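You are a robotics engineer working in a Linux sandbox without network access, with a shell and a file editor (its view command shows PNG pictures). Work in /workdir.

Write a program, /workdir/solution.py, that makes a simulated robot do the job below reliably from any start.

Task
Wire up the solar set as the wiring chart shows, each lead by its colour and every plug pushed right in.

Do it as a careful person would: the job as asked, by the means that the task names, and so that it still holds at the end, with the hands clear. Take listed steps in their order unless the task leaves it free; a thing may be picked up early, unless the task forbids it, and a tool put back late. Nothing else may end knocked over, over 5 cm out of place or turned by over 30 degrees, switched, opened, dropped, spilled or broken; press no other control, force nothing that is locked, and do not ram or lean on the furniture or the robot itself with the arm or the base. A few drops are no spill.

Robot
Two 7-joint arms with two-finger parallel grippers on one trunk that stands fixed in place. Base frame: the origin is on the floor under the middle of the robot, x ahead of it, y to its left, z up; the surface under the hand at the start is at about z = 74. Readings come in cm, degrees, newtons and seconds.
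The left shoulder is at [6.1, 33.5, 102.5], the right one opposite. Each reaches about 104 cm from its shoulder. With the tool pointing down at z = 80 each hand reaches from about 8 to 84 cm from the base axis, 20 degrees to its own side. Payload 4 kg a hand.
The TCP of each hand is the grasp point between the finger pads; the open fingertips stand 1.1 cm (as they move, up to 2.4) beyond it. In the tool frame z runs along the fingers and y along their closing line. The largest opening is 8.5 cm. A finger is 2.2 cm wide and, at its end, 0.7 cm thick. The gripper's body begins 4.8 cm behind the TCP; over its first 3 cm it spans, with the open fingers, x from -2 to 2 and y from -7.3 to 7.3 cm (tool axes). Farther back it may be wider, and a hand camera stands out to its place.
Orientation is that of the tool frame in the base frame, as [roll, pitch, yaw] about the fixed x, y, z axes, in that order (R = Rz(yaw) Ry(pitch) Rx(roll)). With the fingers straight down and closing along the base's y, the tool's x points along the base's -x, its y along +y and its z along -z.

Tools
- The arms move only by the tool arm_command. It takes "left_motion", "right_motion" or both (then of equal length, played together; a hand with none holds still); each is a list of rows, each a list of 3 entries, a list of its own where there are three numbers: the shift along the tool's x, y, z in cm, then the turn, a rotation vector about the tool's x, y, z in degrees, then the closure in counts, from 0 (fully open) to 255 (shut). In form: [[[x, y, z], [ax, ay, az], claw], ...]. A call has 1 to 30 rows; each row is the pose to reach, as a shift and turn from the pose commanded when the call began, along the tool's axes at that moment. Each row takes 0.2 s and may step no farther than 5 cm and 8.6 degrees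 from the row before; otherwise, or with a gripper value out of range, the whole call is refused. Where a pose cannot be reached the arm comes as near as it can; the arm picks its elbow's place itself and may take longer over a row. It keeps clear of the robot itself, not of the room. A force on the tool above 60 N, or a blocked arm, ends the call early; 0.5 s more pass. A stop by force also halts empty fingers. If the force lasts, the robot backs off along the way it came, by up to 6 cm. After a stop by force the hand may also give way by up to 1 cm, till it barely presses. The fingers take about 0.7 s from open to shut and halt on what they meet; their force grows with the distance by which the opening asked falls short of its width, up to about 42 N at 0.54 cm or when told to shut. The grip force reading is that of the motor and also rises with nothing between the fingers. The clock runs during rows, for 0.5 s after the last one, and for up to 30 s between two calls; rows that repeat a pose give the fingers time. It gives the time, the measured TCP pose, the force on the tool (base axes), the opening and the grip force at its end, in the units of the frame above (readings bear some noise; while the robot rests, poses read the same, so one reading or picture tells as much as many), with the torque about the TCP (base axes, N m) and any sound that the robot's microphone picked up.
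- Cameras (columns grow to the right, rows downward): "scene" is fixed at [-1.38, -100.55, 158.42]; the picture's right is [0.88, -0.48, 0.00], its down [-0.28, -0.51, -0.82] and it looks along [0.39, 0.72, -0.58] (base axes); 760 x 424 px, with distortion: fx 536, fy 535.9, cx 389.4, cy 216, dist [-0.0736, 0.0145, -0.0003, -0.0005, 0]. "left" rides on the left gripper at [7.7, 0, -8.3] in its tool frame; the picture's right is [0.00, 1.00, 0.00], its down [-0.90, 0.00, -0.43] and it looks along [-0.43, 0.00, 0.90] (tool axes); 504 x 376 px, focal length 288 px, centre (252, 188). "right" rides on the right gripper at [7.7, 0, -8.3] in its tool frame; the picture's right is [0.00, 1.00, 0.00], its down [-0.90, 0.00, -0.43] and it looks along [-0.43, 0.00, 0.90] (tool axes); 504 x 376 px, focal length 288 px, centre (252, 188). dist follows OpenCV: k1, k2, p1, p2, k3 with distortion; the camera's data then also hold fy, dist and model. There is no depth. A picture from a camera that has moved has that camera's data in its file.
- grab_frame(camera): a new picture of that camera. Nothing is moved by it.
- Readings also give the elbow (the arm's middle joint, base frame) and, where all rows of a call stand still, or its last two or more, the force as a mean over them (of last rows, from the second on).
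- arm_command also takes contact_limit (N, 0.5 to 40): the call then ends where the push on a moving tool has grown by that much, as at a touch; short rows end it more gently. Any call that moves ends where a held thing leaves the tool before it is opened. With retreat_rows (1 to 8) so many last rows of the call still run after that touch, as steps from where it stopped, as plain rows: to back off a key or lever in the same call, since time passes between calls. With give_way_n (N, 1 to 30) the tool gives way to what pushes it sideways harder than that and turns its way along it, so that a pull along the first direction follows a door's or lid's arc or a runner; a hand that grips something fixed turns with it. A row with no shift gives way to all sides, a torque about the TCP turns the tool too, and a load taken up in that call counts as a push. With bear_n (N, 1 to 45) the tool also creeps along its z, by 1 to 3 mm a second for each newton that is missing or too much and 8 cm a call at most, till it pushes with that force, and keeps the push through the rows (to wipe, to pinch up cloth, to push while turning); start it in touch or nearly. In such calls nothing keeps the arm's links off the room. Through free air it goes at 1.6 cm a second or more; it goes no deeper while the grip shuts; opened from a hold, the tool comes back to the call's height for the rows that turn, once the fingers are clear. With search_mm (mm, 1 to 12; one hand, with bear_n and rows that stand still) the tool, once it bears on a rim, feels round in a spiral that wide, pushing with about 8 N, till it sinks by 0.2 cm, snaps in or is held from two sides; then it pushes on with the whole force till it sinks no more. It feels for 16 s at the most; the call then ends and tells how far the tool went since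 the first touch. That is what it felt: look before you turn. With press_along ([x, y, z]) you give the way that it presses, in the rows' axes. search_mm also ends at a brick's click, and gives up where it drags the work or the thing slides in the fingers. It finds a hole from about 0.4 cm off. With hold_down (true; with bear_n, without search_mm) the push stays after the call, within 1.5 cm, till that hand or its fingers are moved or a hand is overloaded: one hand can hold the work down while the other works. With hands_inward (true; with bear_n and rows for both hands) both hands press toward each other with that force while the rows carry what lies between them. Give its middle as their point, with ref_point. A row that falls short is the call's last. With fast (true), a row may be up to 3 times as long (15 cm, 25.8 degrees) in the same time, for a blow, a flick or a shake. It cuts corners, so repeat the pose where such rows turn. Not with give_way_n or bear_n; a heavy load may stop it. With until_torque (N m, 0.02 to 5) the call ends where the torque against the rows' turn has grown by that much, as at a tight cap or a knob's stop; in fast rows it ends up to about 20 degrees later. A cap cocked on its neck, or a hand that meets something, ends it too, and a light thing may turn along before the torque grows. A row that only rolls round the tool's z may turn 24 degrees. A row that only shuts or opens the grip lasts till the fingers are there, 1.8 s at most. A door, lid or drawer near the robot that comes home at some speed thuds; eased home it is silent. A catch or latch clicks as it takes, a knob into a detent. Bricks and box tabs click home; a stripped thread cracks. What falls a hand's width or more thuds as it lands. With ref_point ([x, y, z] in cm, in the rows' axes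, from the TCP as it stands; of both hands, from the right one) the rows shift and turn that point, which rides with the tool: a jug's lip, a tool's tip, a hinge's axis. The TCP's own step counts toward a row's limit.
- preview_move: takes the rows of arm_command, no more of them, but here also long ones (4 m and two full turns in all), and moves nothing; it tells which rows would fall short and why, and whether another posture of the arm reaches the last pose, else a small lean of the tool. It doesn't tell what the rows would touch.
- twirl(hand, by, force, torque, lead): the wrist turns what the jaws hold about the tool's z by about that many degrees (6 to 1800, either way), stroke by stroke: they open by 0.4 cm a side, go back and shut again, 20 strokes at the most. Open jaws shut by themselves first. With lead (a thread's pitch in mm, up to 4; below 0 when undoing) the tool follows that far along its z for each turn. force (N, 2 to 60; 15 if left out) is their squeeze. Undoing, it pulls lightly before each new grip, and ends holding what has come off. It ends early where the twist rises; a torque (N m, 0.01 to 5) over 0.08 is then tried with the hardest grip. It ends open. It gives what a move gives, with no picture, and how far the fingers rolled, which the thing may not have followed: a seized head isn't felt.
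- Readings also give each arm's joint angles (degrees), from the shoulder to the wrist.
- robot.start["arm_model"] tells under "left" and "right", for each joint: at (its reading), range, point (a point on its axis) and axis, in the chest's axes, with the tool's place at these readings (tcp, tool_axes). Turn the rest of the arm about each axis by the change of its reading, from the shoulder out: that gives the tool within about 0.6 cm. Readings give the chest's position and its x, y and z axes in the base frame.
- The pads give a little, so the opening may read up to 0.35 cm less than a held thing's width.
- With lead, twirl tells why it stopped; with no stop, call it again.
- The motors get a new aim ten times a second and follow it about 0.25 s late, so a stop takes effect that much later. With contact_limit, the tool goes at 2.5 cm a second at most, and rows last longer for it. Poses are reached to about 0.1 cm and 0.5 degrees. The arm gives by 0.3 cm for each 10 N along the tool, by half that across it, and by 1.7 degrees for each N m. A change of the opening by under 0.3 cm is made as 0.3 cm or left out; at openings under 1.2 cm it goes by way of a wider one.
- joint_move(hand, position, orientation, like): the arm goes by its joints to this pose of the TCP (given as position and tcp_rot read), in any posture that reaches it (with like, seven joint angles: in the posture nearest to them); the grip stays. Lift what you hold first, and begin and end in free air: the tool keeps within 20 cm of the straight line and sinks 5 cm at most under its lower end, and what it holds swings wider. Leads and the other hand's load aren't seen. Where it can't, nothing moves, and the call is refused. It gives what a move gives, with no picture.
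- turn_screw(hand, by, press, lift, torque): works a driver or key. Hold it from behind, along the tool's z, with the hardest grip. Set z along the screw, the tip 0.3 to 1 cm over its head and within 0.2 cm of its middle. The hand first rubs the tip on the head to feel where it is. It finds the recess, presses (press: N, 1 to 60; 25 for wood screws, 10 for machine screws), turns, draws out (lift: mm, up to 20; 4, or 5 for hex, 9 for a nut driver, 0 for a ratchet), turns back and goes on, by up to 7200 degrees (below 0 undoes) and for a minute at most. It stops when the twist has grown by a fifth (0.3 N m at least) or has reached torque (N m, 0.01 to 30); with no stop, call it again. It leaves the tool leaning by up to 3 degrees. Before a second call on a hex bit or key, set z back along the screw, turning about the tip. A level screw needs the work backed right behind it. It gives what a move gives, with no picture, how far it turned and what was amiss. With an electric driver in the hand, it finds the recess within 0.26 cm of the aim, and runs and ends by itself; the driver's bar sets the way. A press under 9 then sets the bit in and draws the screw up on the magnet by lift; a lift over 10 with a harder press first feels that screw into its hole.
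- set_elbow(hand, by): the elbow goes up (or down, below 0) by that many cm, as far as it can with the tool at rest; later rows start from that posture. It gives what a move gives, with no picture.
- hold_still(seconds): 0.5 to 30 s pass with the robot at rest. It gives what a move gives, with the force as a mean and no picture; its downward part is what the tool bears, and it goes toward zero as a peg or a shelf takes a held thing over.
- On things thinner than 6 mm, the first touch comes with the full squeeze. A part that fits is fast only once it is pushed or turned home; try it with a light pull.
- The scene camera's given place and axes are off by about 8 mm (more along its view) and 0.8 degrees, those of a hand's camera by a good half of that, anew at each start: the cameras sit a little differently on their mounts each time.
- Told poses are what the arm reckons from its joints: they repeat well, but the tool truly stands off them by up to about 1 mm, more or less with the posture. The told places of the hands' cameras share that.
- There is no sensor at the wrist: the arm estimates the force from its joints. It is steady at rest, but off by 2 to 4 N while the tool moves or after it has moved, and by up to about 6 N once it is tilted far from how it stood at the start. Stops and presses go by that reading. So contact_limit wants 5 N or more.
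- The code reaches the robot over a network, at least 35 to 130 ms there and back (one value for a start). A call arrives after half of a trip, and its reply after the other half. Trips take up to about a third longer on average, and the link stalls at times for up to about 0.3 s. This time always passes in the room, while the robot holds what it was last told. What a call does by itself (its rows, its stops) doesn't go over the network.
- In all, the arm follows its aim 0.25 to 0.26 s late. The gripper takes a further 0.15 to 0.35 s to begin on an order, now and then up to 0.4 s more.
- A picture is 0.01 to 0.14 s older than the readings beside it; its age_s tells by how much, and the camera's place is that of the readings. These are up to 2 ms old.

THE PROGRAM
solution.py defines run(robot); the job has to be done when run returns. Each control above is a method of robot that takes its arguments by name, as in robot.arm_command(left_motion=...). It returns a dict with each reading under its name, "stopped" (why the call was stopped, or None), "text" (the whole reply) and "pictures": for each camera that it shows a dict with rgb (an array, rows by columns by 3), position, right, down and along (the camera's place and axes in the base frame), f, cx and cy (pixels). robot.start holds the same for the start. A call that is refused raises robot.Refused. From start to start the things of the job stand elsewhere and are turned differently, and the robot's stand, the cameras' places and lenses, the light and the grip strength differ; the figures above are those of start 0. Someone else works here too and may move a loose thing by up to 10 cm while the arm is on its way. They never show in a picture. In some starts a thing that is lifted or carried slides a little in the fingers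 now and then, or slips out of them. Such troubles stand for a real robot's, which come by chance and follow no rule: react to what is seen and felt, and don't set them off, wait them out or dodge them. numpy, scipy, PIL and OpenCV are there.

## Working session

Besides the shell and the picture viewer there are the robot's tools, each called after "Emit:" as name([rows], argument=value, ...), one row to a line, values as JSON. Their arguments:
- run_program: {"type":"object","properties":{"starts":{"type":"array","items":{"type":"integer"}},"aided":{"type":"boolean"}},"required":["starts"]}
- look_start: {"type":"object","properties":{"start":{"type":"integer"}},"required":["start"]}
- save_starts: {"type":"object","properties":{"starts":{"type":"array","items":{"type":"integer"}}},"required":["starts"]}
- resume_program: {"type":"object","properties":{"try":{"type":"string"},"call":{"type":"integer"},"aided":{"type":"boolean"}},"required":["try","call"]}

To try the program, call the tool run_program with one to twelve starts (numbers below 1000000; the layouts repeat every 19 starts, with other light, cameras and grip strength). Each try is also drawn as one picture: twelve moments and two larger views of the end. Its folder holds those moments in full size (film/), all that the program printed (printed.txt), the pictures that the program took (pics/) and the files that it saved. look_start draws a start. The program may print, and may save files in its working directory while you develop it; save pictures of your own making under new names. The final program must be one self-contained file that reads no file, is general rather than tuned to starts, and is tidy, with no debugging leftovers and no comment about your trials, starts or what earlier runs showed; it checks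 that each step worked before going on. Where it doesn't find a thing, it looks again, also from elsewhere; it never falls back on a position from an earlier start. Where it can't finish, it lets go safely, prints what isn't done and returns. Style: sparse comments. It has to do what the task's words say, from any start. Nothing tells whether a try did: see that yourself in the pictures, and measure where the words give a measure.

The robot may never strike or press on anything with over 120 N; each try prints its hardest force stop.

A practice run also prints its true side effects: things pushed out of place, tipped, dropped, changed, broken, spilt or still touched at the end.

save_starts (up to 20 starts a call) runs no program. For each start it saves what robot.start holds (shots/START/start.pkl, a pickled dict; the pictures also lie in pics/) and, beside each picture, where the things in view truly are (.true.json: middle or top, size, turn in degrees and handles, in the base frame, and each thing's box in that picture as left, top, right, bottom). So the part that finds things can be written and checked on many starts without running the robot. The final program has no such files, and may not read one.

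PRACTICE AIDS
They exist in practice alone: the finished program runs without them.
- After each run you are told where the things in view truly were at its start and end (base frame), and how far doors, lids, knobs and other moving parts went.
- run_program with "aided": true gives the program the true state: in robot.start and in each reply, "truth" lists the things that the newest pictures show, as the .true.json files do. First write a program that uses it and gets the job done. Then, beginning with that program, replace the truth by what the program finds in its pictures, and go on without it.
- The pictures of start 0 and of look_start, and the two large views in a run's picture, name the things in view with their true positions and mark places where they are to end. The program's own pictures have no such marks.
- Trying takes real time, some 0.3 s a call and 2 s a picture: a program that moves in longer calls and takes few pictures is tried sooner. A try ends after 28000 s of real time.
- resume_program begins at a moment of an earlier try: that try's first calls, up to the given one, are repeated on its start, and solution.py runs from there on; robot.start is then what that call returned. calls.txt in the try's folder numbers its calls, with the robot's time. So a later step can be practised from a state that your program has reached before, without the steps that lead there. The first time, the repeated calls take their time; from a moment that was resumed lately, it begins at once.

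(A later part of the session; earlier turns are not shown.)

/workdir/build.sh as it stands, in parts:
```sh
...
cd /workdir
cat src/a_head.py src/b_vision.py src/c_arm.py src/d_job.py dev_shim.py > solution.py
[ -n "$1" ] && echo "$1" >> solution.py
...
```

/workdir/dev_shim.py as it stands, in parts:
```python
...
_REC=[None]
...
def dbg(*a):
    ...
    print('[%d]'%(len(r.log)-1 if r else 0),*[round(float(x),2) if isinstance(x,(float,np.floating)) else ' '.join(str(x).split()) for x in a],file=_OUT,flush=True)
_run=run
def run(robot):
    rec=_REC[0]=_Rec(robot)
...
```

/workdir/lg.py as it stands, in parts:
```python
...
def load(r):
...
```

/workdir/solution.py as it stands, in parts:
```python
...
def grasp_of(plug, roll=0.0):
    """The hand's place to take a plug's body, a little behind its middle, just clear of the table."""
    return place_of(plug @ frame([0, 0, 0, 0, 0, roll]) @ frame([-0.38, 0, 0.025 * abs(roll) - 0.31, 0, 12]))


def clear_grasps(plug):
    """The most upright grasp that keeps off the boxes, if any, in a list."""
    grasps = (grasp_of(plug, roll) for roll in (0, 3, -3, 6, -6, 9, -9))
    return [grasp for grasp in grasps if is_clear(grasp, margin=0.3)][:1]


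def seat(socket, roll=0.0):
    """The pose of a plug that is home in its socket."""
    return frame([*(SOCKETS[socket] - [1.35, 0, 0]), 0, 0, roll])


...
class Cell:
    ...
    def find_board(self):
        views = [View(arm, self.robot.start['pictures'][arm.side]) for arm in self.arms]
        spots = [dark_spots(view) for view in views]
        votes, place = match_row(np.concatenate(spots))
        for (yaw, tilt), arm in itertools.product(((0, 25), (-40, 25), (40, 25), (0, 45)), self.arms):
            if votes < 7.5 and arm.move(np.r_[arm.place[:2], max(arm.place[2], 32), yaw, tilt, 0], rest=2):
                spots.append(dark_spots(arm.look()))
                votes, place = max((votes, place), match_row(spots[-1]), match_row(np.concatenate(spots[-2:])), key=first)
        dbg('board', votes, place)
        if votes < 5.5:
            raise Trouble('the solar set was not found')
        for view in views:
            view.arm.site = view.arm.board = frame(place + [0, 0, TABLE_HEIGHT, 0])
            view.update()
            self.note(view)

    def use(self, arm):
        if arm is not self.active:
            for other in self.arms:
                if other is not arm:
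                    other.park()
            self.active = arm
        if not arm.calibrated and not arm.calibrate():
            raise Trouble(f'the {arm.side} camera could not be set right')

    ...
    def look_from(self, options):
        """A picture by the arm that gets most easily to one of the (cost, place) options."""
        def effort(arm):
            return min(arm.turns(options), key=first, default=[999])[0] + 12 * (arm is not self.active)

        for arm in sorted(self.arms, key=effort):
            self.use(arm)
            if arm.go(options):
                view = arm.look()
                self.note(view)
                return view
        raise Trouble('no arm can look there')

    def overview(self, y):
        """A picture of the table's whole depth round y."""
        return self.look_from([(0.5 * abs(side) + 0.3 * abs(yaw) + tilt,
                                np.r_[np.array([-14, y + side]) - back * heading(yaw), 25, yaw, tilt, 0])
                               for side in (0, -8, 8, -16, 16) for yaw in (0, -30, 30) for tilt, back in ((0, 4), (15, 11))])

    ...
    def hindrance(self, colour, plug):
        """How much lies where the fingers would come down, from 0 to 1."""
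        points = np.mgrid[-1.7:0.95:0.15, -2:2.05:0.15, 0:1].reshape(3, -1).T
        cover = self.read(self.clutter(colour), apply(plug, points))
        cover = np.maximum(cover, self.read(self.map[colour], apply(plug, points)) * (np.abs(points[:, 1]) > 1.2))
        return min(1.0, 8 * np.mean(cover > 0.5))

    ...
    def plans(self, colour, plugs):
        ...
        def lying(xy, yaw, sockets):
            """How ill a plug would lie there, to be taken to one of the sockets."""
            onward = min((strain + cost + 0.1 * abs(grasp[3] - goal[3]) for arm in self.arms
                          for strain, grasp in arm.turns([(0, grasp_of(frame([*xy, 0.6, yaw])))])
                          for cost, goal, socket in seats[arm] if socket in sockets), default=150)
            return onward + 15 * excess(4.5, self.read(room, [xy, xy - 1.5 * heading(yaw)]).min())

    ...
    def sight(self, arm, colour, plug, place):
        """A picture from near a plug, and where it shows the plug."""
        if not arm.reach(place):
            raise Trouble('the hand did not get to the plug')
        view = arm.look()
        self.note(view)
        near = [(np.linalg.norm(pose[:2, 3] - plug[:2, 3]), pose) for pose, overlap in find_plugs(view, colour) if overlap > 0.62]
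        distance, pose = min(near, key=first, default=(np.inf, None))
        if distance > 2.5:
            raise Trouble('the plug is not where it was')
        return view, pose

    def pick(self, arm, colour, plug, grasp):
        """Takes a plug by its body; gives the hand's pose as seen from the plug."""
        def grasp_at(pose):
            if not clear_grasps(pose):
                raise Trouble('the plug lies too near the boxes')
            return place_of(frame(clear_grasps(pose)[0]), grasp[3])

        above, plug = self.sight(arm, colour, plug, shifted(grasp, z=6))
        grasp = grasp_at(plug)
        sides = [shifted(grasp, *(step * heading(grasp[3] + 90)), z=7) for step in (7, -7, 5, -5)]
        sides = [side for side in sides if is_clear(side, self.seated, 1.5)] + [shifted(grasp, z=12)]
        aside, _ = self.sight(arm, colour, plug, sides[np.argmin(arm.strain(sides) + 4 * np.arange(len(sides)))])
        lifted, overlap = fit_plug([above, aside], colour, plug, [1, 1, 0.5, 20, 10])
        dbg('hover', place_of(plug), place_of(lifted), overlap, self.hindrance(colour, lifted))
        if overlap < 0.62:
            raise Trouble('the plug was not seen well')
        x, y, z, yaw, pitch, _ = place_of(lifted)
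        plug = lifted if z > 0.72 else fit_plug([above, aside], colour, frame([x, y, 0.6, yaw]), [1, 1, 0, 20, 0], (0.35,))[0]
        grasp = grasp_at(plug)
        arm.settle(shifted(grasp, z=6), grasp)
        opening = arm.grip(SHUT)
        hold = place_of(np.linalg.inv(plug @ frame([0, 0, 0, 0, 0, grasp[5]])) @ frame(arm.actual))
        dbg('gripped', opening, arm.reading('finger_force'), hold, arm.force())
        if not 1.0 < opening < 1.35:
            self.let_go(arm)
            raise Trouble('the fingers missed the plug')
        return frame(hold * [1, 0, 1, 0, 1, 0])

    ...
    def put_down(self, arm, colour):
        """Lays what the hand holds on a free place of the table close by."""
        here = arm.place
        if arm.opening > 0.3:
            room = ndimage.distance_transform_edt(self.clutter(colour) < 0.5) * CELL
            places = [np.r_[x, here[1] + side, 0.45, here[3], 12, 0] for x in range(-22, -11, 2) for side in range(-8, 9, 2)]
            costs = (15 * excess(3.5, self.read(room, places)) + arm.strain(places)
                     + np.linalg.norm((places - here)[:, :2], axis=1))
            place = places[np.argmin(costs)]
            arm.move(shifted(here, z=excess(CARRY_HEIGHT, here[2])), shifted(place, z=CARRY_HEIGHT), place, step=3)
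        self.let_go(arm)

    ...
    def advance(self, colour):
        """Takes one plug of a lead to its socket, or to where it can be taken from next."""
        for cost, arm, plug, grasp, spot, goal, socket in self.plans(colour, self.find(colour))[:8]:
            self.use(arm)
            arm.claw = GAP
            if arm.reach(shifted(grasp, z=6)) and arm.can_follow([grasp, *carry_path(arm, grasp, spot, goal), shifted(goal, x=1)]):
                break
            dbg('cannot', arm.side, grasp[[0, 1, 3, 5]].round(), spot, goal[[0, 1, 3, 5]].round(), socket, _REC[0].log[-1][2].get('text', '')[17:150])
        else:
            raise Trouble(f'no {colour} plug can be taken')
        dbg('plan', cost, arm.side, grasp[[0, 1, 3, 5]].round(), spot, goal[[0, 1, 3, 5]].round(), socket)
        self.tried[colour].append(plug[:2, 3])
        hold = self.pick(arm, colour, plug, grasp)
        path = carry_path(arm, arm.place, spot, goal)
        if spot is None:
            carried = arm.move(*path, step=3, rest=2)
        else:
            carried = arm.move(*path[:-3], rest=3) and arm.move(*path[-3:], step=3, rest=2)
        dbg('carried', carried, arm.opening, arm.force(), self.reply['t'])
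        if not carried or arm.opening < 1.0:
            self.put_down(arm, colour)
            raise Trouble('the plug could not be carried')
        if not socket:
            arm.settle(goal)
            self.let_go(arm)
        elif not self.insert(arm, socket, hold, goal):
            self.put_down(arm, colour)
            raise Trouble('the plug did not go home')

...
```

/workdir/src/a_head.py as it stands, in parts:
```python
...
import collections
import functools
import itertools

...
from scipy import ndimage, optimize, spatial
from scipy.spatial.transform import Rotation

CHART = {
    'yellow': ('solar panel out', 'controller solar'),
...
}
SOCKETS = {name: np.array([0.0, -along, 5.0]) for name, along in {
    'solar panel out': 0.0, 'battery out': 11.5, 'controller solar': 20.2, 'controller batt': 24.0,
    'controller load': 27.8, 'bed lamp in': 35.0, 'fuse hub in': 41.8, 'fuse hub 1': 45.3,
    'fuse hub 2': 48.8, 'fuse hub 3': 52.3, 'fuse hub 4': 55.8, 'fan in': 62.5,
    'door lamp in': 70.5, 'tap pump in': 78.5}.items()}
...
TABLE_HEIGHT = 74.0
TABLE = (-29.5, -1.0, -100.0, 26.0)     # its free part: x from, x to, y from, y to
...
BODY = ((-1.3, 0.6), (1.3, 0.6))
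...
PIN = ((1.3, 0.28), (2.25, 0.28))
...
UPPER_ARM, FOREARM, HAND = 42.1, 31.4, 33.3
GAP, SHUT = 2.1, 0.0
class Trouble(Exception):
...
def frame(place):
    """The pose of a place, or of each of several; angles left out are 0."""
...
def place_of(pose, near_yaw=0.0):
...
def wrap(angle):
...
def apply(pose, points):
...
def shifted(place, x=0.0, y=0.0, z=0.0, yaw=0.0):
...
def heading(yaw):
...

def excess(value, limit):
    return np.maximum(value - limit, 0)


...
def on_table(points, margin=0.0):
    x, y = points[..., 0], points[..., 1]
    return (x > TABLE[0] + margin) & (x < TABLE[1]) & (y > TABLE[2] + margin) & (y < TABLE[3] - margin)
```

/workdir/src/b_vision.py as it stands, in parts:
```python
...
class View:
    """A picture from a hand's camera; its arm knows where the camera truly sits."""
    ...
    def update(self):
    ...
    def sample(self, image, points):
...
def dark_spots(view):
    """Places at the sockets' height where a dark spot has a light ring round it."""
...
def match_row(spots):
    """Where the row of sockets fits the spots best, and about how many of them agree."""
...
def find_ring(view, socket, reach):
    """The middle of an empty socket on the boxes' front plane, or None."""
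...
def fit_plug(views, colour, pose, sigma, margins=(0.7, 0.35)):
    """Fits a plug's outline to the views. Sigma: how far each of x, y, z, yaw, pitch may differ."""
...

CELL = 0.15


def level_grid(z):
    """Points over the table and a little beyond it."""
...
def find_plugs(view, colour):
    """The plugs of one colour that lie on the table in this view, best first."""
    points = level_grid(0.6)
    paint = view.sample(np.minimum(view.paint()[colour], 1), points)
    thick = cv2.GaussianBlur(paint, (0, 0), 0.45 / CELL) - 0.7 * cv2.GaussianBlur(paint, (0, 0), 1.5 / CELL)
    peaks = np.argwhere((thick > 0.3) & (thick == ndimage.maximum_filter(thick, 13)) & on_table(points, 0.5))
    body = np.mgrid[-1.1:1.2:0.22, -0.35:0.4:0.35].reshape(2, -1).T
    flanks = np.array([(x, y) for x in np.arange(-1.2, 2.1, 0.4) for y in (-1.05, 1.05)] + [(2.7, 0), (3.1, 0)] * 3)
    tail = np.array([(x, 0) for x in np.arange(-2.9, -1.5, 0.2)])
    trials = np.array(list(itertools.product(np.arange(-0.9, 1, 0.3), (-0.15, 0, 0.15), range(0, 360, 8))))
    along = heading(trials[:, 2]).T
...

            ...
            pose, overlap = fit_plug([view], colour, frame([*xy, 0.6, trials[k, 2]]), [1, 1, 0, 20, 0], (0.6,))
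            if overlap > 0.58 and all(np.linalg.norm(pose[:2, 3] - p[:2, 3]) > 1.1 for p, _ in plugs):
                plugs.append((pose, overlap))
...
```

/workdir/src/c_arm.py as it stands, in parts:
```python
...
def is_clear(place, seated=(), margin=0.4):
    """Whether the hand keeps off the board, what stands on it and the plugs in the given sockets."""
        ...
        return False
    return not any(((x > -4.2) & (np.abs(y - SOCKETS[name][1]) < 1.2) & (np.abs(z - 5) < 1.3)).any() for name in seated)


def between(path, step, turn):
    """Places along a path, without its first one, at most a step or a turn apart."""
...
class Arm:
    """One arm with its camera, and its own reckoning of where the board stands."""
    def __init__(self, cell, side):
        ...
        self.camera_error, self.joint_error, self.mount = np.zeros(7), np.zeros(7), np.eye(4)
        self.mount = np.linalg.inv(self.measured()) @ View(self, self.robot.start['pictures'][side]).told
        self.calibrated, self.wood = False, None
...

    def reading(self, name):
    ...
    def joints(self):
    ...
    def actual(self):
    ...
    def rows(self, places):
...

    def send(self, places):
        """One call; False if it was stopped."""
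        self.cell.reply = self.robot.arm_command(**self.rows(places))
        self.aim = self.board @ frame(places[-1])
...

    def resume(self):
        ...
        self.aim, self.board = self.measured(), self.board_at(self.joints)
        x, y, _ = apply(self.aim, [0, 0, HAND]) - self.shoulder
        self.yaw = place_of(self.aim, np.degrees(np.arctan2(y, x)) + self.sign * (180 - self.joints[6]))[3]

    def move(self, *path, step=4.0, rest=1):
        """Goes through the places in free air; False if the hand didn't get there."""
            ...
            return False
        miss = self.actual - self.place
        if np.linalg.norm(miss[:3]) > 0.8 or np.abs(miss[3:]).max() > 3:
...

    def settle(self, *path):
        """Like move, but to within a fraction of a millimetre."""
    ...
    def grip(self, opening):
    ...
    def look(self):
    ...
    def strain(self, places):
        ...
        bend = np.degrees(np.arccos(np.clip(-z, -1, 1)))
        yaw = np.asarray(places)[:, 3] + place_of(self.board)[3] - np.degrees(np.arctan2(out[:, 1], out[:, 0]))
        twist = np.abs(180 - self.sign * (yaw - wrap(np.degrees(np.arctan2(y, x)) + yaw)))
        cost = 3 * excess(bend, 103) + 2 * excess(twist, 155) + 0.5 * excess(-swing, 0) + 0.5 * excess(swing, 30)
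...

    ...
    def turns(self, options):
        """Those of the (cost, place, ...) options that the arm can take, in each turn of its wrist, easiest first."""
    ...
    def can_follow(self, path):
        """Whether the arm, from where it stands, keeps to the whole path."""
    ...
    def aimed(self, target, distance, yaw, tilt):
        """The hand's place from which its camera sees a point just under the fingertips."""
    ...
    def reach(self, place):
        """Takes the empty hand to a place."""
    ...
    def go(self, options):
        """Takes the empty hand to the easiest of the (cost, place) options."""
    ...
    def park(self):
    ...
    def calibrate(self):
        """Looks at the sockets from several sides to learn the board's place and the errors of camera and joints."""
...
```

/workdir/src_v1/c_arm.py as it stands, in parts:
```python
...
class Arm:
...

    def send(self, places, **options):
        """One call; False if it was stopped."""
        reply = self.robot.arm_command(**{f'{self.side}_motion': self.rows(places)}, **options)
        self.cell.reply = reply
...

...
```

View /workdir/view/a.png

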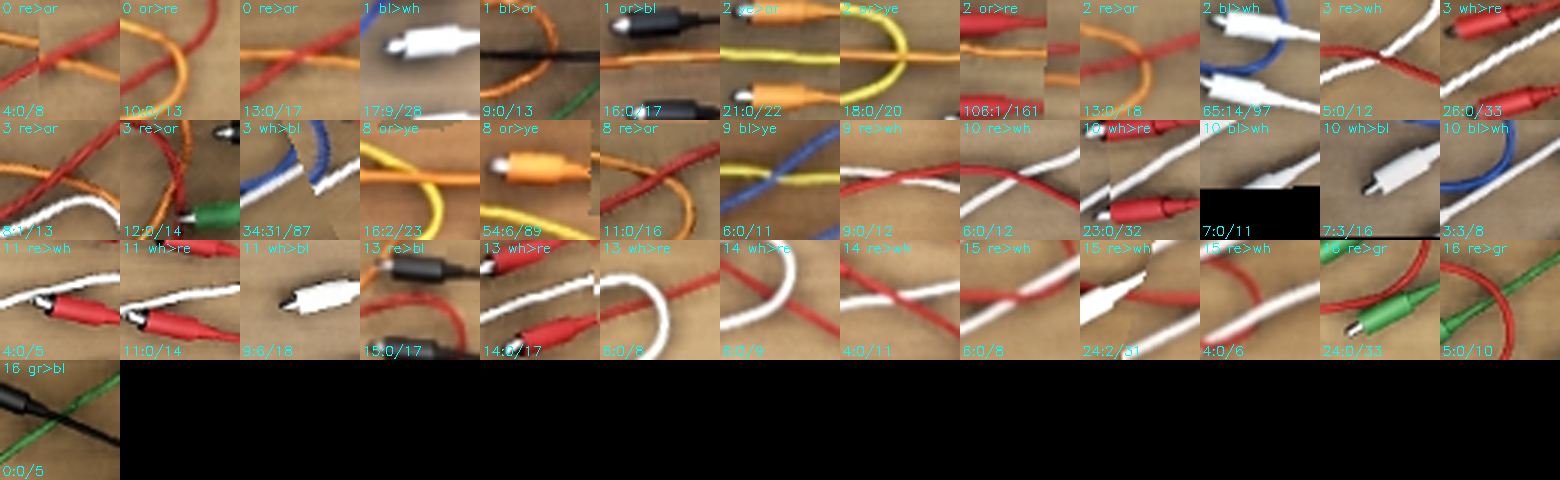

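```bash
cd /workdir && rm -rf src_v2 && cp -r src src_v2 && python3 - <<'EOF'
import re
def sub(f,a,b,n=1):
    s=open(f).read(); assert s.count(a)>=1,(f,a); open(f,'w').write(s.replace(a,b) if n==0 else s.replace(a,b,n))
A,B,C='src/a_head.py','src/b_vision.py','src/c_arm.py'
sub(A,"from scipy.spatial.transform import Rotation","from scipy.sparse import csgraph\nfrom scipy.spatial.transform import Rotation")
sub(A,"(x < TABLE[1]) &","(x < TABLE[1] - margin) &")
sub(A,"def excess(","def bearing(vector):\n    return np.degrees(np.arctan2(vector[1], vector[0]))\n\n\ndef excess(")
sub(A,"import functools\n","")
sub(B,"& on_table(points, 0.5))","& on_table(points, 0.8))")
sub(B,"""            if overlap > 0.58 and all(""","""            ahead = view.sample(view.paint()[colour], apply(pose, np.mgrid[2:3.3:0.2, -0.8:0.9:0.1, 0:1].T[0]))
            overlap -= 0.15 * (ahead.max(axis=0).min() > 0.3)
            if overlap > 0.58 and all(""")
sub(C,"np.abs(y - SOCKETS[name][1]) < 1.2) & (np.abs(z - 5) < 1.3))","np.abs(y - SOCKETS[name][1]) < 0.9) & (np.abs(z - 5) < 1.3))")
sub(C,'''    def send(self, places):
        """One call; False if it was stopped."""
        self.cell.reply = self.robot.arm_command(**self.rows(places))''','''    def send(self, places, **options):
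        """One call; False if it was stopped."""
        self.cell.reply = self.robot.arm_command(**self.rows(places), **options)''')
s=open(C).read()
a=s.index("    def move(self"); b=s.index("        miss = self.actual - self.place")
s=s[:a]+'''    def move(self, *path, step=4.0, ease=3, rest=1, **options):
        """Goes through the places, gaining and losing speed over some rows; False if the hand didn't get there."""
        places = [self.place] * (ease - 1) + between([self.place, *path], step, 8.0) + [path[-1]] * (ease - 1 + rest)
        places = np.lib.stride_tricks.sliding_window_view(places, ease, axis=0).mean(axis=-1)
        longest = 30 if np.ptp(places[:, 3]) < 160 else 21
        if not all(self.send(part, **options) for part in np.array_split(places, -(-len(places) // longest))):
            return False
'''+s[b:]
s=s.replace("""        x, y, _ = apply(self.aim, [0, 0, HAND]) - self.shoulder
        self.yaw = place_of(self.aim, np.degrees(np.arctan2(y, x)) + self.sign * (180 - self.joints[6]))[3]""","""        wrist = apply(self.aim, [0, 0, HAND]) - self.shoulder
        self.yaw = place_of(self.aim, bearing(wrist) + self.sign * (180 - self.joints[6]))[3]""")
s=s.replace("- np.degrees(np.arctan2(out[:, 1], out[:, 0]))","- bearing(out.T)").replace("wrap(np.degrees(np.arctan2(y, x)) + yaw)","wrap(bearing((x, y)) + yaw)")
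open(C,'w').write(s)
EOF
cat > src/d_job.py <<'EOF'
# ---------------------------------------------------------------- planning

STAND_OFF = -14.0
CARRY_HEIGHT = 9.5
LEAD_LENGTH = 47.0

Plan = collections.namedtuple('Plan', 'cost arm target grasp legs landing socket')


def grasp_of(plug, roll=0.0):
    """The hand's place to take a plug's body, a little behind its middle, just clear of the table."""
    return place_of(plug @ frame([0, 0, 0, 0, 0, roll]) @ frame([-0.38, 0, 0.025 * abs(roll) - 0.31, 0, 12]))


def clear_grasps(plug, seated):
    """The most upright grasp that keeps off the boxes, if any, in a list."""
    grasps = (grasp_of(plug, roll) for roll in (0, 3, -3, 6, -6, 9, -9))
    return [grasp for grasp in grasps if is_clear(grasp, seated, 0.3)][:1]


def seat(socket, roll=0.0):
    """The pose of a plug that is home in its socket."""
    return frame([*(SOCKETS[socket] - [1.35, 0, 0]), 0, 0, roll])


def raised(place, height=CARRY_HEIGHT, x=np.inf):
    return np.r_[min(place[0], x), place[1], height, place[3:]]


def hanging_over(spot, yaw):
    """The hand's place from which the whole lead hangs down over a spot."""
    return np.r_[spot + 5 * heading(yaw), LEAD_LENGTH + 3, yaw, 45, 0]


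def low_path(grasp, goal):
    return [raised(grasp), raised(grasp, x=STAND_OFF), raised(goal, x=STAND_OFF)]


def high_legs(arm, grasp, spot, goal):
    """Lifts a lead clear of the others, carries it over a spot, and lays it from there towards the goal."""
    up, out, end = low_path(grasp, goal)
    clear, top = hanging_over([STAND_OFF - 3, out[1]], goal[3]), hanging_over(spot, goal[3])
    turned = [np.r_[STAND_OFF, out[1], z, goal[3], pitch, 0] for z, pitch in ((34, 35), (27, 30), (20, 20), (12, 12))]
    risen = turned[np.argmin(arm.strain(turned) + [0, 5, 10, 15])]
    laid = raised(end, max(LEAD_LENGTH - np.linalg.norm(end[:2] - top[:2]), CARRY_HEIGHT))
    return [[up, out, turned[-1], risen, clear], [top], [shifted(top, z=-3), laid, end]]


class Table:
    """The leads on the table, as they were last seen from above."""

    def __init__(self):
        self.grid = level_grid(0.3)
        self.map = {colour: np.zeros(self.grid.shape[:2], np.float32) for colour in CHART}

    def note(self, view):
        paint = {colour: view.sample(amount, self.grid) for colour, amount in view.paint().items()}
        strongest = np.max(list(paint.values()), axis=0)
        seen = view.sample(view.free, self.grid) > 0.99
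        seen &= on_table(self.grid, 0.6 if view.arm.calibrated else 2)
        for colour in CHART:
            self.map[colour][seen] = (paint[colour] * (paint[colour] >= strongest))[seen]

    def read(self, image, points):
        index = (np.asarray(points)[..., :2] - self.grid[0, 0, :2]) / CELL
        return ndimage.map_coordinates(image, np.moveaxis(index.reshape(-1, 2), -1, 0), order=1, mode='nearest')

    def clutter(self, colour):
        return np.max([self.map[c] for c in CHART if c != colour], axis=0)

    def room(self, colour):
        """How far each point is from the other leads."""
        return ndimage.distance_transform_edt(self.clutter(colour) < 0.5) * CELL

    def hindrance(self, colour, pose):
        """How much lies where the fingers would come down, from 0 to 1."""
        points = np.mgrid[-1.7:0.95:0.15, -2:2.05:0.15, 0:1].reshape(3, -1).T
        cover = [self.read(self.map[c], apply(pose, points)) * ((c != colour) | (np.abs(points[:, 1]) > 1.0)) for c in CHART]
        return min(1.0, 8 * np.mean(np.max(cover, axis=0) > 0.5))

    def points(self, colour):
        pieces, _ = ndimage.label(self.map[colour] > 0.35, np.ones((3, 3)))
        large = (pieces > 0) & (np.bincount(pieces.ravel())[pieces] > 40)
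        return self.grid[::2, ::2][large[::2, ::2]][:, :2]

    def cord(self, colour):
        """Points on a lead, and the distance along it from each to each."""
        points = self.points(colour)
        if not 30 < len(points) < 2000:
            raise Trouble(f'the {colour} lead was not seen')
        gaps = spatial.distance_matrix(points, points)
        links = np.maximum(csgraph.minimum_spanning_tree(gaps * (gaps < 5)).toarray(), gaps * (gaps < 0.7))
        along = csgraph.dijkstra(links, directed=False)
        joined = max(np.isfinite(along), key=np.sum)
        return points[joined], along[np.ix_(joined, joined)]


class Planner:
    """Weighs the next moves for one lead."""

    def __init__(self, cell, colour):
        self.cell, self.table, self.colour = cell, cell.table, colour
        self.empty = sorted(set(CHART[colour]) - cell.seated)
        self.anchors = [SOCKETS[socket] for socket in CHART[colour] if socket in cell.seated]
        self.room = self.table.room(colour)
        seats = [(1.5 * abs(roll), grasp_of(seat(socket, roll)), socket)
                 for socket in self.empty for roll in (0, -12, 12, -24, 24)]
        seats = [option for option in seats if is_clear(option[1], cell.seated, 0.2)]
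        self.seats = {arm: arm.turns(seats) for arm in cell.arms}
        self.spots = {socket: self.spots_beside(socket) for socket in self.empty if not self.anchors}
        rests = [(np.array([x, y], float), yaw) for y in range(-84, 16, 4)
                 for x, yaw in ((-12, 0), (-14, -90), (-14, 90), (-18, -90), (-18, 90))]
        self.rests = [(self.lying(xy, yaw, self.empty) + self.staleness(xy), xy, yaw) for xy, yaw in rests
                      if all(np.linalg.norm(xy - anchor[:2]) < 32 for anchor in self.anchors)]

    def staleness(self, xy):
        return 40 * sum(np.linalg.norm(xy - before) < 2.5 for before in self.cell.tried[self.colour])

    def lying(self, xy, yaw, sockets):
        """How ill a plug would lie there, to be taken to one of the sockets."""
        onward = min((strain + cost + 0.1 * abs(grasp[3] - goal[3]) for arm in self.cell.arms
                      for strain, grasp in arm.turns([(0, grasp_of(frame([*xy, 0.6, yaw])))])
                      for cost, goal, socket in self.seats[arm] if socket in sockets), default=150)
        return onward + 15 * excess(4.5, self.table.read(self.room, [xy, xy - 1.5 * heading(yaw)]).min())

    def spots_beside(self, socket):
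        """Where the far plug may be laid while the near one goes to this socket."""
        others, y = set(self.empty) - {socket}, SOCKETS[socket][1]
        spots = [(np.array([x, y + side]), bearing([x + 19, side]), abs(x + 17) + 0.5 * abs(abs(side) - 24))
                 for x in (-12, -14, -16, -18, -20) for side in (-28, -24, -20, -16, -12, 12, 16, 20, 24, 28)]
        return [(cost + self.lying(xy, yaw, others), xy) for xy, yaw, cost in spots if on_table(xy, 8)]

    def ways(self, arm, grasp):
        """The (cost, legs, landing, socket) ways on from a grasp of a plug: to a socket, or to a better place."""
        for socket in self.empty:
            for cost, goal, _ in [option for option in self.seats[arm] if option[2] == socket][:4]:
                if self.anchors:
                    yield cost, [low_path(grasp, goal)], goal[:2], socket
                    continue
                costs, spots = zip(*self.spots[socket])
                for k in np.argsort(arm.strain([hanging_over(spot, goal[3]) for spot in spots]) + costs)[:3]:
                    yield cost + costs[k], high_legs(arm, grasp, spots[k], goal), spots[k], socket
        rests = [(cost + 0.5 * np.linalg.norm(xy - grasp[:2]), grasp_of(frame([*xy, 0.68, yaw])))
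                 for cost, xy, yaw in self.rests]
        for cost, goal in arm.turns(rests)[:6]:
            yield cost + 100, [low_path(grasp, goal) + [raised(goal), goal]], goal[:2], None

    def ranked(self, plans):
        plans = [plan._replace(cost=plan.cost + plan.arm.effort(sum(plan.legs, [])) + 20 * (plan.arm is not self.cell.active))
                 for plan in plans]
        return sorted((plan for plan in plans if plan.cost < np.inf), key=first)

    def by_plug(self, plugs, patience):
        """Plans that take one of the plugs, unless more than the patience stands in the way."""
        bother = [80 * self.table.hindrance(self.colour, plug) + self.staleness(plug[:2, 3]) for plug, _ in plugs]
        takes = [(cost + 100 * (plugs[0][1] - overlap) + 2 * abs(grasp[5]), grasp, plug)
                 for cost, (plug, overlap) in zip(bother, plugs) if cost < patience
                 for grasp in clear_grasps(plug, self.cell.seated)]
        return self.ranked(Plan(taking + cost, arm, plug, grasp, *way) for arm in self.cell.arms
                           for taking, grasp, plug in arm.turns(takes) for cost, *way in self.ways(arm, grasp))

    def cord_grasps(self, plugs):
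        """The (cost, grasp, cord's pose, length to the loose end, length to the socket) ways to take the cord."""
        points, along = self.table.cord(self.colour)
        gaps = np.linalg.norm(points - (self.anchors or [points[0]])[0][:2], axis=1)
        lengths = along[gaps.argmin()] + gaps.min()
        ends = [np.linalg.norm(points - plug[:2, 3], axis=1).argmin() for plug, _ in plugs] or [lengths.argmax()]
        tails = along[ends].min(axis=0)
        for k in np.flatnonzero(tails > 3.5)[::3]:
            near = np.linalg.norm(points - points[k], axis=1) < 1.6
            middle = points[near].mean(axis=0)
            spread, axes = np.linalg.eigh((points[near] - middle).T @ (points[near] - middle) / near.sum())
            if spread[0] > 0.08 or spread[1] < 0.5:
                continue
            yaw = bearing(axes[:, 1] * -np.sign(tails[near] @ (points[near] - middle) @ axes[:, 1]))
            pose = frame([*middle, 0.3, yaw])
            cost = (2 * tails[k] + 150 * self.table.hindrance(self.colour, pose @ frame([0.4, 0, 0]))
                    + self.staleness(middle) + 5 * excess(middle[0], -6) + 5 * excess(-26, middle[0]))
            for flip in (0, 180):
                grasps = ((abs(askew) + pitch, np.r_[middle, 0.03 + 0.018 * pitch, yaw + flip + askew, pitch, 0])
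                          for askew in (0, 20, -20, 40, -40) for pitch in (0, 10))
                for awkward, grasp in itertools.islice((g for g in grasps if is_clear(g[1], self.cell.seated)), 1):
                    yield cost + awkward, grasp, pose, tails[k], min(lengths[k], LEAD_LENGTH - tails[k])

    def tugs(self, arm, grasp, pose, tail, length):
        """The (cost, legs, landing) ways to lift the loose end by the cord and lay it on a free place."""
        tail, options = min(tail, 15), []
        for cost, xy, yaw in self.rests:
            hand_yaw = yaw + wrap(grasp[3] - place_of(pose)[3])
            top = np.r_[xy - 3 * heading(yaw), max(tail + 4, CARRY_HEIGHT), hand_yaw, 0, 0]
            down = np.r_[xy - tail * heading(yaw), 0.9, hand_yaw, 0, 0]
            taut = max((np.linalg.norm(p[:3] - anchor) - length + 2 for p in (top, down) for anchor in self.anchors), default=0)
            if on_table(down, 7):
                options.append((cost + np.linalg.norm(xy - grasp[:2]) + 30 * excess(taut, 0), down, top, xy))
        for cost, down, top, xy in arm.turns(options)[:6]:
            top = np.r_[top[:3], down[3:]]
            out = raised(grasp, x=-11)
            yield cost, [[raised(grasp, 4), out, np.r_[out[:2], top[2:]], top, raised(down, 3), down]], xy

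    def by_cord(self, plugs):
        takes = list(self.cord_grasps(plugs))
        return self.ranked(Plan(taking + cost, arm, pose, grasp, legs, landing, None) for arm in self.cell.arms
                           for taking, grasp, pose, *lengths in arm.turns(takes)[:8]
                           for cost, legs, landing in self.tugs(arm, grasp, pose, *lengths))


# ---------------------------------------------------------------- the job

class Cell:
    def __init__(self, robot):
        self.robot, self.reply = robot, robot.start
        self.arms = [Arm(self, side) for side in ('left', 'right')]
        self.active = None
        self.table = Table()
        self.seated = set()
        self.tried = {colour: [] for colour in CHART}
        self.expected = {}

    def find_board(self):
        views = [View(arm, self.robot.start['pictures'][arm.side]) for arm in self.arms]
        spots = [dark_spots(view) for view in views]
        votes, place = match_row(np.concatenate(spots))
        for (yaw, tilt), arm in itertools.product(((0, 25), (-40, 25), (40, 25), (0, 45)), self.arms):
            if votes < 7.5 and arm.move(np.r_[arm.place[:2], max(arm.place[2], 32), yaw, tilt, 0], rest=2):
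                spots.append(dark_spots(arm.look()))
                votes, place = max((votes, place), match_row(spots[-1]), match_row(np.concatenate(spots[-2:])), key=first)
        dbg('board', votes, place)
        if votes < 5.5:
            raise Trouble('the solar set was not found')
        for view in views:
            view.arm.site = view.arm.board = frame(place + [0, 0, TABLE_HEIGHT, 0])
            view.update()
            self.table.note(view)

    def use(self, arm):
        if arm is not self.active:
            for other in self.arms:
                if other is not arm:
                    other.park()
            self.active = arm
        if not arm.calibrated and not arm.calibrate():
            raise Trouble(f'the {arm.side} camera could not be set right')

    def look_from(self, options):
        """A picture by the arm that gets most easily to one of the (cost, place) options."""
        def effort(arm):
            return min(arm.turns(options), key=first, default=[999])[0] + 12 * (arm is not self.active)

        for arm in sorted(self.arms, key=effort):
            if effort(arm) < 999:
                self.use(arm)
                arm.claw = GAP
                if arm.go(options):
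                    view = arm.look()
                    self.table.note(view)
                    return view
        return None

    def overview(self, y):
        """A picture of the table's whole depth round y."""
        return self.look_from([(0.7 * abs(side) + 0.3 * abs(yaw) + tilt,
                                np.r_[np.array([-14, y + side]) - back * heading(yaw), 28, yaw, tilt, 0])
                               for side in (0, -8, 8, -16, 16) for yaw in (0, -30, 30) for tilt, back in ((0, 3.3), (15, 10.6))])

    def find(self, colour):
        """The loose plugs of a lead, looked for where they should be and then all over the table."""
        points = self.table.points(colour)
        y = self.expected.pop(colour, np.median(points[:, 1]) + 4 if len(points) else -38)
        self.table.map[colour][:] = 0
        anchors = [SOCKETS[socket][1] for socket in CHART[colour] if socket in self.seated]
        farther = [at for at in (5, -17, -39, -61, -83) if abs(at - y) > 8 and all(abs(at - a) < 45 for a in anchors)]
        for at in [y] + sorted(farther, key=lambda at: abs(at - y)):
            view = self.overview(at)
            plugs = find_plugs(view, colour) if view else []
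            dbg('find', colour, at, *[np.r_[place_of(p)[[0, 1, 3]].round(1), o] for p, o in plugs[:3]])
            if plugs and plugs[0][1] > 0.66:
                return [plug for plug in plugs[:3] if plug[1] > plugs[0][1] - 0.15]
        return []

    def choose(self, plans):
        """The first of the plans that its arm can follow; the hand is then over the grasp."""
        for plan in plans[:8]:
            self.use(plan.arm)
            plan.arm.claw = GAP
            if plan.arm.reach(shifted(plan.grasp, z=6)) and plan.arm.can_follow([plan.grasp, *sum(plan.legs, [])]):
                dbg('plan', plan.cost, plan.arm.side, plan.grasp[[0, 1, 3, 5]].round(), plan.landing, plan.legs[-1][-1][[0, 1, 3, 5]].round(), plan.socket)
                return plan
            dbg('cannot', plan.arm.side, plan.grasp[[0, 1, 3, 5]].round(), plan.landing, plan.socket, _REC[0].log[-1][2].get('text', '')[17:150])
        return None

    def sight(self, arm, colour, plug, place):
        """A picture from near a plug, and where it shows the plug."""
        if not arm.reach(place):
            raise Trouble('the hand did not get to the plug')
        view = arm.look()
        self.table.note(view)
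        near = [(np.linalg.norm(pose[:2, 3] - plug[:2, 3]), pose) for pose, overlap in find_plugs(view, colour) if overlap > 0.62]
        distance, pose = min(near, key=first, default=(np.inf, None))
        if distance > 2.5:
            raise Trouble('the plug is not where it was')
        return view, pose

    def pick(self, arm, colour, plug, grasp):
        """Takes a plug by its body; gives the hand's pose as seen from the plug."""
        def grasp_at(pose):
            grasps = clear_grasps(pose, self.seated)
            if not grasps or abs(wrap(grasps[0][3] - grasp[3])) > 45:
                raise Trouble('the plug does not lie as it seemed')
            return place_of(frame(grasps[0]), grasp[3])

        above, plug = self.sight(arm, colour, plug, shifted(grasp, z=6))
        grasp = grasp_at(plug)
        sides = [shifted(grasp, *(step * heading(grasp[3] + 90)), z=7) for step in (7, -7, 5, -5)]
        sides = [side for side in sides if is_clear(side, self.seated, 1.5)] + [shifted(grasp, z=12)]
        aside, _ = self.sight(arm, colour, plug, sides[np.argmin(arm.strain(sides) + 4 * np.arange(len(sides)))])
        plug, overlap = locate_plug([above, aside], colour, plug)
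        dbg('hover', place_of(plug), overlap, self.table.hindrance(colour, plug))
        if overlap < 0.62:
            raise Trouble('the plug was not seen well')
        grasp = grasp_at(plug)
        arm.settle(shifted(grasp, z=6), shifted(grasp, z=3), grasp)
        opening = arm.grip(SHUT)
        hold = place_of(np.linalg.inv(plug @ frame([0, 0, 0, 0, 0, grasp[5]])) @ frame(arm.actual))
        dbg('gripped', opening, arm.reading('finger_force'), hold, arm.force())
        if not 1.1 < opening < 1.35:
            self.let_go(arm)
            raise Trouble('the fingers missed the plug')
        return frame(hold * [1, 0, 1, 0, 1, 0])

    def let_go(self, arm):
        arm.move(arm.actual, ease=1)
        arm.grip(GAP)
        arm.move(shifted(arm.place, x=-1, z=6))

    def put_down(self, arm, colour):
        """Lays what the hand holds on a free place of the table close by."""
        here = arm.place
        if arm.opening > 0.2:
            places = [np.r_[x, here[1] + side, 0.45, here[3], 12, 0] for x in range(-17, -10, 2) for side in range(-8, 9, 2)]
            costs = (15 * excess(3.5, self.table.read(self.table.room(colour), places)) + arm.strain(places)
                     + np.linalg.norm((places - here)[:, :2], axis=1))
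            place = places[np.argmin(costs)]
            arm.move(raised(here, max(here[2], CARRY_HEIGHT)), raised(place), place, step=3)
        self.expected[colour] = arm.place[1]
        self.let_go(arm)

    def push(self, arm, home):
        """Pushes along the socket, ever harder, till the plug snaps in; else gives where it first bore."""
        lead, depth, reached = arm.lead(home), -0.6, []
        for force in (7, 13, 19, 25, 31, 37, 43):
            aim = shifted(home, x=depth) + force * lead
            going = arm.send([(arm.place + aim) / 2, aim, aim])
            reached.append(arm.actual[0] - home[0])
            dbg('push', force, arm.actual - home, arm.force(), 'snap' in self.reply['text'], arm.opening)
            if 'snap' in self.reply['text']:
                return True, reached[0]
            if not going or reached[-1] > 0.55 or (force == 13 and reached[-1] < min(reached[0] + 0.06, -0.2)):
                break
            depth = reached[-1] + (0.15 if force < 12 else 0.35)
        return False, reached[0]

    def insert(self, arm, socket, hold, above):
        home = place_of(seat(socket, above[5]) @ hold, above[3])
        if not arm.settle(shifted(home, x=-4, z=4), shifted(home, x=-2.7, z=0.3), shifted(home, x=-1.7)):
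            return False
        dev_look(arm)
        snapped, depth = self.push(arm, home)
        for rise in np.array([0.4, -0.4]) * np.sign(-0.8 - depth):
            if not snapped and arm.opening > 1.1 and depth < -0.2:
                arm.move(arm.actual, shifted(home, x=-1.9), step=1)
                snapped = arm.settle(shifted(home, x=-1.7, z=rise)) and self.push(arm, shifted(home, z=rise))[0]
        if snapped:
            self.let_go(arm)
            self.seated.add(socket)
        else:
            arm.move(arm.actual, shifted(home, x=-3), step=1)
        return snapped

    def carry(self, colour, plan):
        """Takes a plug to its socket, or to a place from where it can be taken there."""
        arm = plan.arm
        hold = self.pick(arm, colour, plan.target, plan.grasp)
        self.expected[colour] = plan.landing[1]
        hanging = len(plan.legs) > 1
        carried = all(arm.move(*leg, step=3.5, ease=7 if hanging else 3, rest=2) and dev_leg(arm, hanging) for leg in plan.legs)
        dbg('carried', carried, arm.opening, arm.force(), self.reply['t'])
        if not carried or arm.opening < 1.1:
            self.put_down(arm, colour)
            raise Trouble('the plug could not be carried')
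        if not plan.socket:
            self.let_go(arm)
        elif not self.insert(arm, plan.socket, hold, plan.legs[-1][-1]):
            self.put_down(arm, colour)
            raise Trouble('the plug did not go home')

    def tug(self, colour, plan):
        """Takes a lead by its cord and lays its loose end where it can be taken."""
        arm = plan.arm
        self.table.note(arm.look())
        points = self.table.points(colour)
        near = points[np.linalg.norm(points - plan.grasp[:2], axis=1) < 1.2]
        if len(near) < 4:
            raise Trouble('the cord is not where it was')
        grasp = np.r_[near.mean(axis=0), plan.grasp[2:]]
        arm.settle(shifted(grasp, z=3), grasp)
        held = 0.1 < arm.grip(SHUT) < 1.4
        dbg('cord', arm.opening, arm.actual, arm.force())
        self.expected[colour] = plan.landing[1]
        if held and not arm.move(*plan.legs[0], step=3, contact_limit=8):
            arm.move(raised(arm.place, 1.5))
        dbg('tugged', arm.opening, arm.force())
        self.let_go(arm)

    def advance(self, colour, attempt):
        plugs = self.find(colour)
        planner = Planner(self, colour)
        plan, action = self.choose(planner.by_plug(plugs, 45 + 4 * attempt)), self.carry
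        if not plan:
            dbg('TUG')
            plan, action = self.choose(planner.by_cord(plugs)), self.tug
        if not plan:
            raise Trouble(f'the {colour} lead cannot be taken')
        self.tried[colour].append(plan.target[:2, 3])
        action(colour, plan)

    def inspect(self):
        """Looks at all sockets from the front; one whose hole shows twice is empty."""
        holes = collections.Counter()
        for y in (-2, -14, -26, -38, -50, -62, -74):
            view = self.look_from([(0.5 * abs(yaw) + abs(tilt - 35), self.arms[0].aimed(np.array([0, y, 5]), 30, yaw, tilt))
                                   for yaw in (0, -20, 20, -40, 40) for tilt in (20, 35, 50)])
            holes.update(socket for socket in self.seated if view and find_ring(view, SOCKETS[socket], 0.3) is not None)
        dbg('inspect', dict(holes))
        self.seated -= {socket for socket, count in holes.items() if count > 1}

    def missing(self):
        return [colour for colour in CHART if not set(CHART[colour]) <= self.seated]

    def wire(self):
        self.find_board()
        for _ in range(ROUNDS):
            for colour, attempt in itertools.product(CHART, range(9)):
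                try:
                    if colour in self.missing():
                        self.advance(colour, attempt)
                except Trouble as trouble:
                    dbg('TROUBLE', trouble)
            self.inspect()
            if not self.missing():
                return


ROUNDS = 1


def run(robot):
    cell = Cell(robot)
    cell.wire()
    for arm in cell.arms:
        arm.park()
    dbg('END', cell.missing())
EOF
python3 - <<'EOF'
s=open('src/a_head.py').read()
a=s.index("CHART = {"); b=s.index("SOCKETS =")
s=s[:a]+'''# The leads that lie nearest to the boxes come first, before wired ones hang over them.
CHART = {
    'yellow': ('solar panel out', 'controller solar'),
    'orange': ('fuse hub 1', 'door lamp in'),
    'black': ('controller load', 'fuse hub in'),
    'red': ('battery out', 'controller batt'),
    'green': ('fuse hub 3', 'tap pump in'),
    'white': ('fuse hub 2', 'bed lamp in'),
    'blue': ('fuse hub 4', 'fan in'),
}
'''+s[b:]
open('src/a_head.py','w').write(s)
s=open('src/b_vision.py').read()
s=s.replace('''CELL = 0.15
''','''def locate_plug(views, colour, pose):
    """A plug's pose from several views; it rests on the table unless it is clearly seen to be propped up."""
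    pose, overlap = fit_plug(views, colour, pose, [1, 1, 0.5, 20, 10])
    x, y, z, yaw, pitch, _ = place_of(pose)
    dbg('free', place_of(pose))
    pitch *= abs(pitch - 1.5) > 9
    resting = max(heading(abs(pitch)) @ (radius, abs(end)) for end, radius in BODY + PIN)
    return fit_plug(views, colour, frame([x, y, max(resting, z - 0.35), yaw, pitch]), [1, 1, 0, 20, 0], (0.35,))[0], overlap


CELL = 0.15
''')
open('src/b_vision.py','w').write(s)
s=open('dev_shim.py').read()
s=s.replace("_run=run\n","""def dev_look(arm): arm.look()
def dev_leg(arm,hanging):
    if hanging and arm.place[2]>40: arm.look(); dbg('top',arm.place,arm.force())
    return True
_run=run
""")
open('dev_shim.py','w').write(s)
EOF
./build.sh && cat > t_dry.py <<'EOF'
import pickle,sys,time
DRY=1
exec(open('solution.py').read())
class R:
    Refused=KeyError
def show(P): return [len(P),round(P[0].cost),P[0].arm.side[0],P[0].grasp[[0,1,3]].round().astype(int),P[0].landing.round().astype(int),P[0].legs[-1][-1][[0,1,3,5]].round().astype(int),P[0].socket] if P else ['NONE']
for k in map(int,sys.argv[1:]):
    r=R(); r.start=pickle.load(open(f'shots/{k}/start.pkl','rb'))
    Arm.move=lambda *a,**k: False
    c=Cell(r); views=[View(a,r.start['pictures'][a.side]) for a in c.arms]; c.find_board()
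    for v in views: v.update()
    for col in CHART:
        pl=max([find_plugs(v,col) for v in views],key=lambda p:sum(o for _,o in p[:2]))[:2]
        t=time.time(); Q=Planner(c,col); t1=time.time(); P=Q.by_plug(pl,45); t2=time.time()
        try: T=Q.by_cord(pl)
        except Trouble: T=[]
        dbg(k,col[:3],t1-t,t2-t1,time.time()-t2,*show(P),'|',*show(T))
EOF
export OMP_NUM_THREADS=1 OPENBLAS_NUM_THREADS=1; python3 t_dry.py 0 3
```

```text
1164 solution.py
[0] board 9.37 [62.69 31.15 0. -1. ]
[0] 0 yel 0.16 0.08 0.29 27 48 l [ -8 -14 104] [-14 4] [-14 -20 0 0] controller solar | 96 60 l [ -8 -17 72] [-14 4] [-14 0 90 0] None
[0] 0 ora 0.16 0.07 0.31 38 63 r [ -8 -31 -282] [-16 -57] [-14 -45 0 0] fuse hub 1 | 96 57 r [ -8 -34 -103] [-12 -56] [ -16 -56 -180 0] None
[0] 0 bla 0.18 0.05 0.1 30 69 r [ -7 -65 -258] [-16 -56] [-14 -28 0 0] controller load | 36 100 r [ -6 -70 -42] [-12 -60] [ -16 -60 -140 0] None
[0] 0 red 0.17 0.09 0.33 54 48 l [-13 -34 119] [-14 -36] [-14 -12 0 0] battery out | 94 63 r [ -11 -37 -241] [-14 -32] [ -14 -36 -270 0] None
[0] 0 gre 0.16 0.09 0.18 60 62 r [ -17 -68 -235] [-16 -90] [ -14 -78 -360 0] tap pump in | 48 50 r [-15 -71 -56] [-12 -80] [ -16 -80 -180 0] None
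[0] 0 whi 0.17 0.17 0.29 106 56 r [ -21 -28 -243] [-16 -59] [-14 -35 0 0] bed lamp in | 96 54 l [-24 -33 111] [-18 -44] [-18 -48 90 0] None
[0] 0 blu 0.17 0.15 0.27 38 117 l [-17 -4 87] [-18 -28] [-14 -56 0 -12] fuse hub 4 | 96 39 l [-12 -7 86] [-12 -8] [-16 -8 0 0] None
[0] board 8.25 [ 87.43 -22. 0. -46. ]
[0] 3 yel 0.16 0.08 0.15 45 129 r [ -7 -20 -280] [-20 -44] [-14 -20 0 0] controller solar | 48 81 r [-11 -21 -79] [-18 -16] [-18 -12 -90 0] None
[0] 3 ora 0.16 0.05 0.17 21 73 r [ -10 -37 -268] [-20 -57] [-14 -45 0 0] fuse hub 1 | 48 98 r [ -13 -49 -284] [-18 -76] [ -18 -90 -270 0] None
[0] 3 bla 0.17 0.05 0.15 27 99 r [ -7 -59 -268] [-20 -58] [-14 -42 0 0] fuse hub in | 45 120 r [ -5 -81 -36] [-14 -84] [ -14 -69 -270 0] None
[0] 3 red 0.17 0.04 0.19 27 93 r [ -17 -37 -254] [-20 -52] [-14 -24 0 0] controller batt | 44 74 r [ -18 -46 -106] [-18 -52] [ -18 -42 -270 0] None
[0] 3 gre 0.16 0.09 0.16 36 72 r [ -11 -57 -265] [-12 -68] [-14 -52 0 0] fuse hub 3 | 48 46 r [ -15 -61 -267] [-14 -64] [ -14 -68 -270 0] None
[0] 3 whi 0.17 0.0 0.17 NONE | 48 100 r [ -23 -30 -240] [-18 -16] [-18 -12 -90 0] None
[0] 3 blu 0.17 0.13 0.17 10 140 r [ -16 -10 -271] [-14 -8] [ -14 -8 -270 0] None | 48 50 r [ -16 -13 -270] [-18 -12] [ -18 -16 -270 0] None
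```

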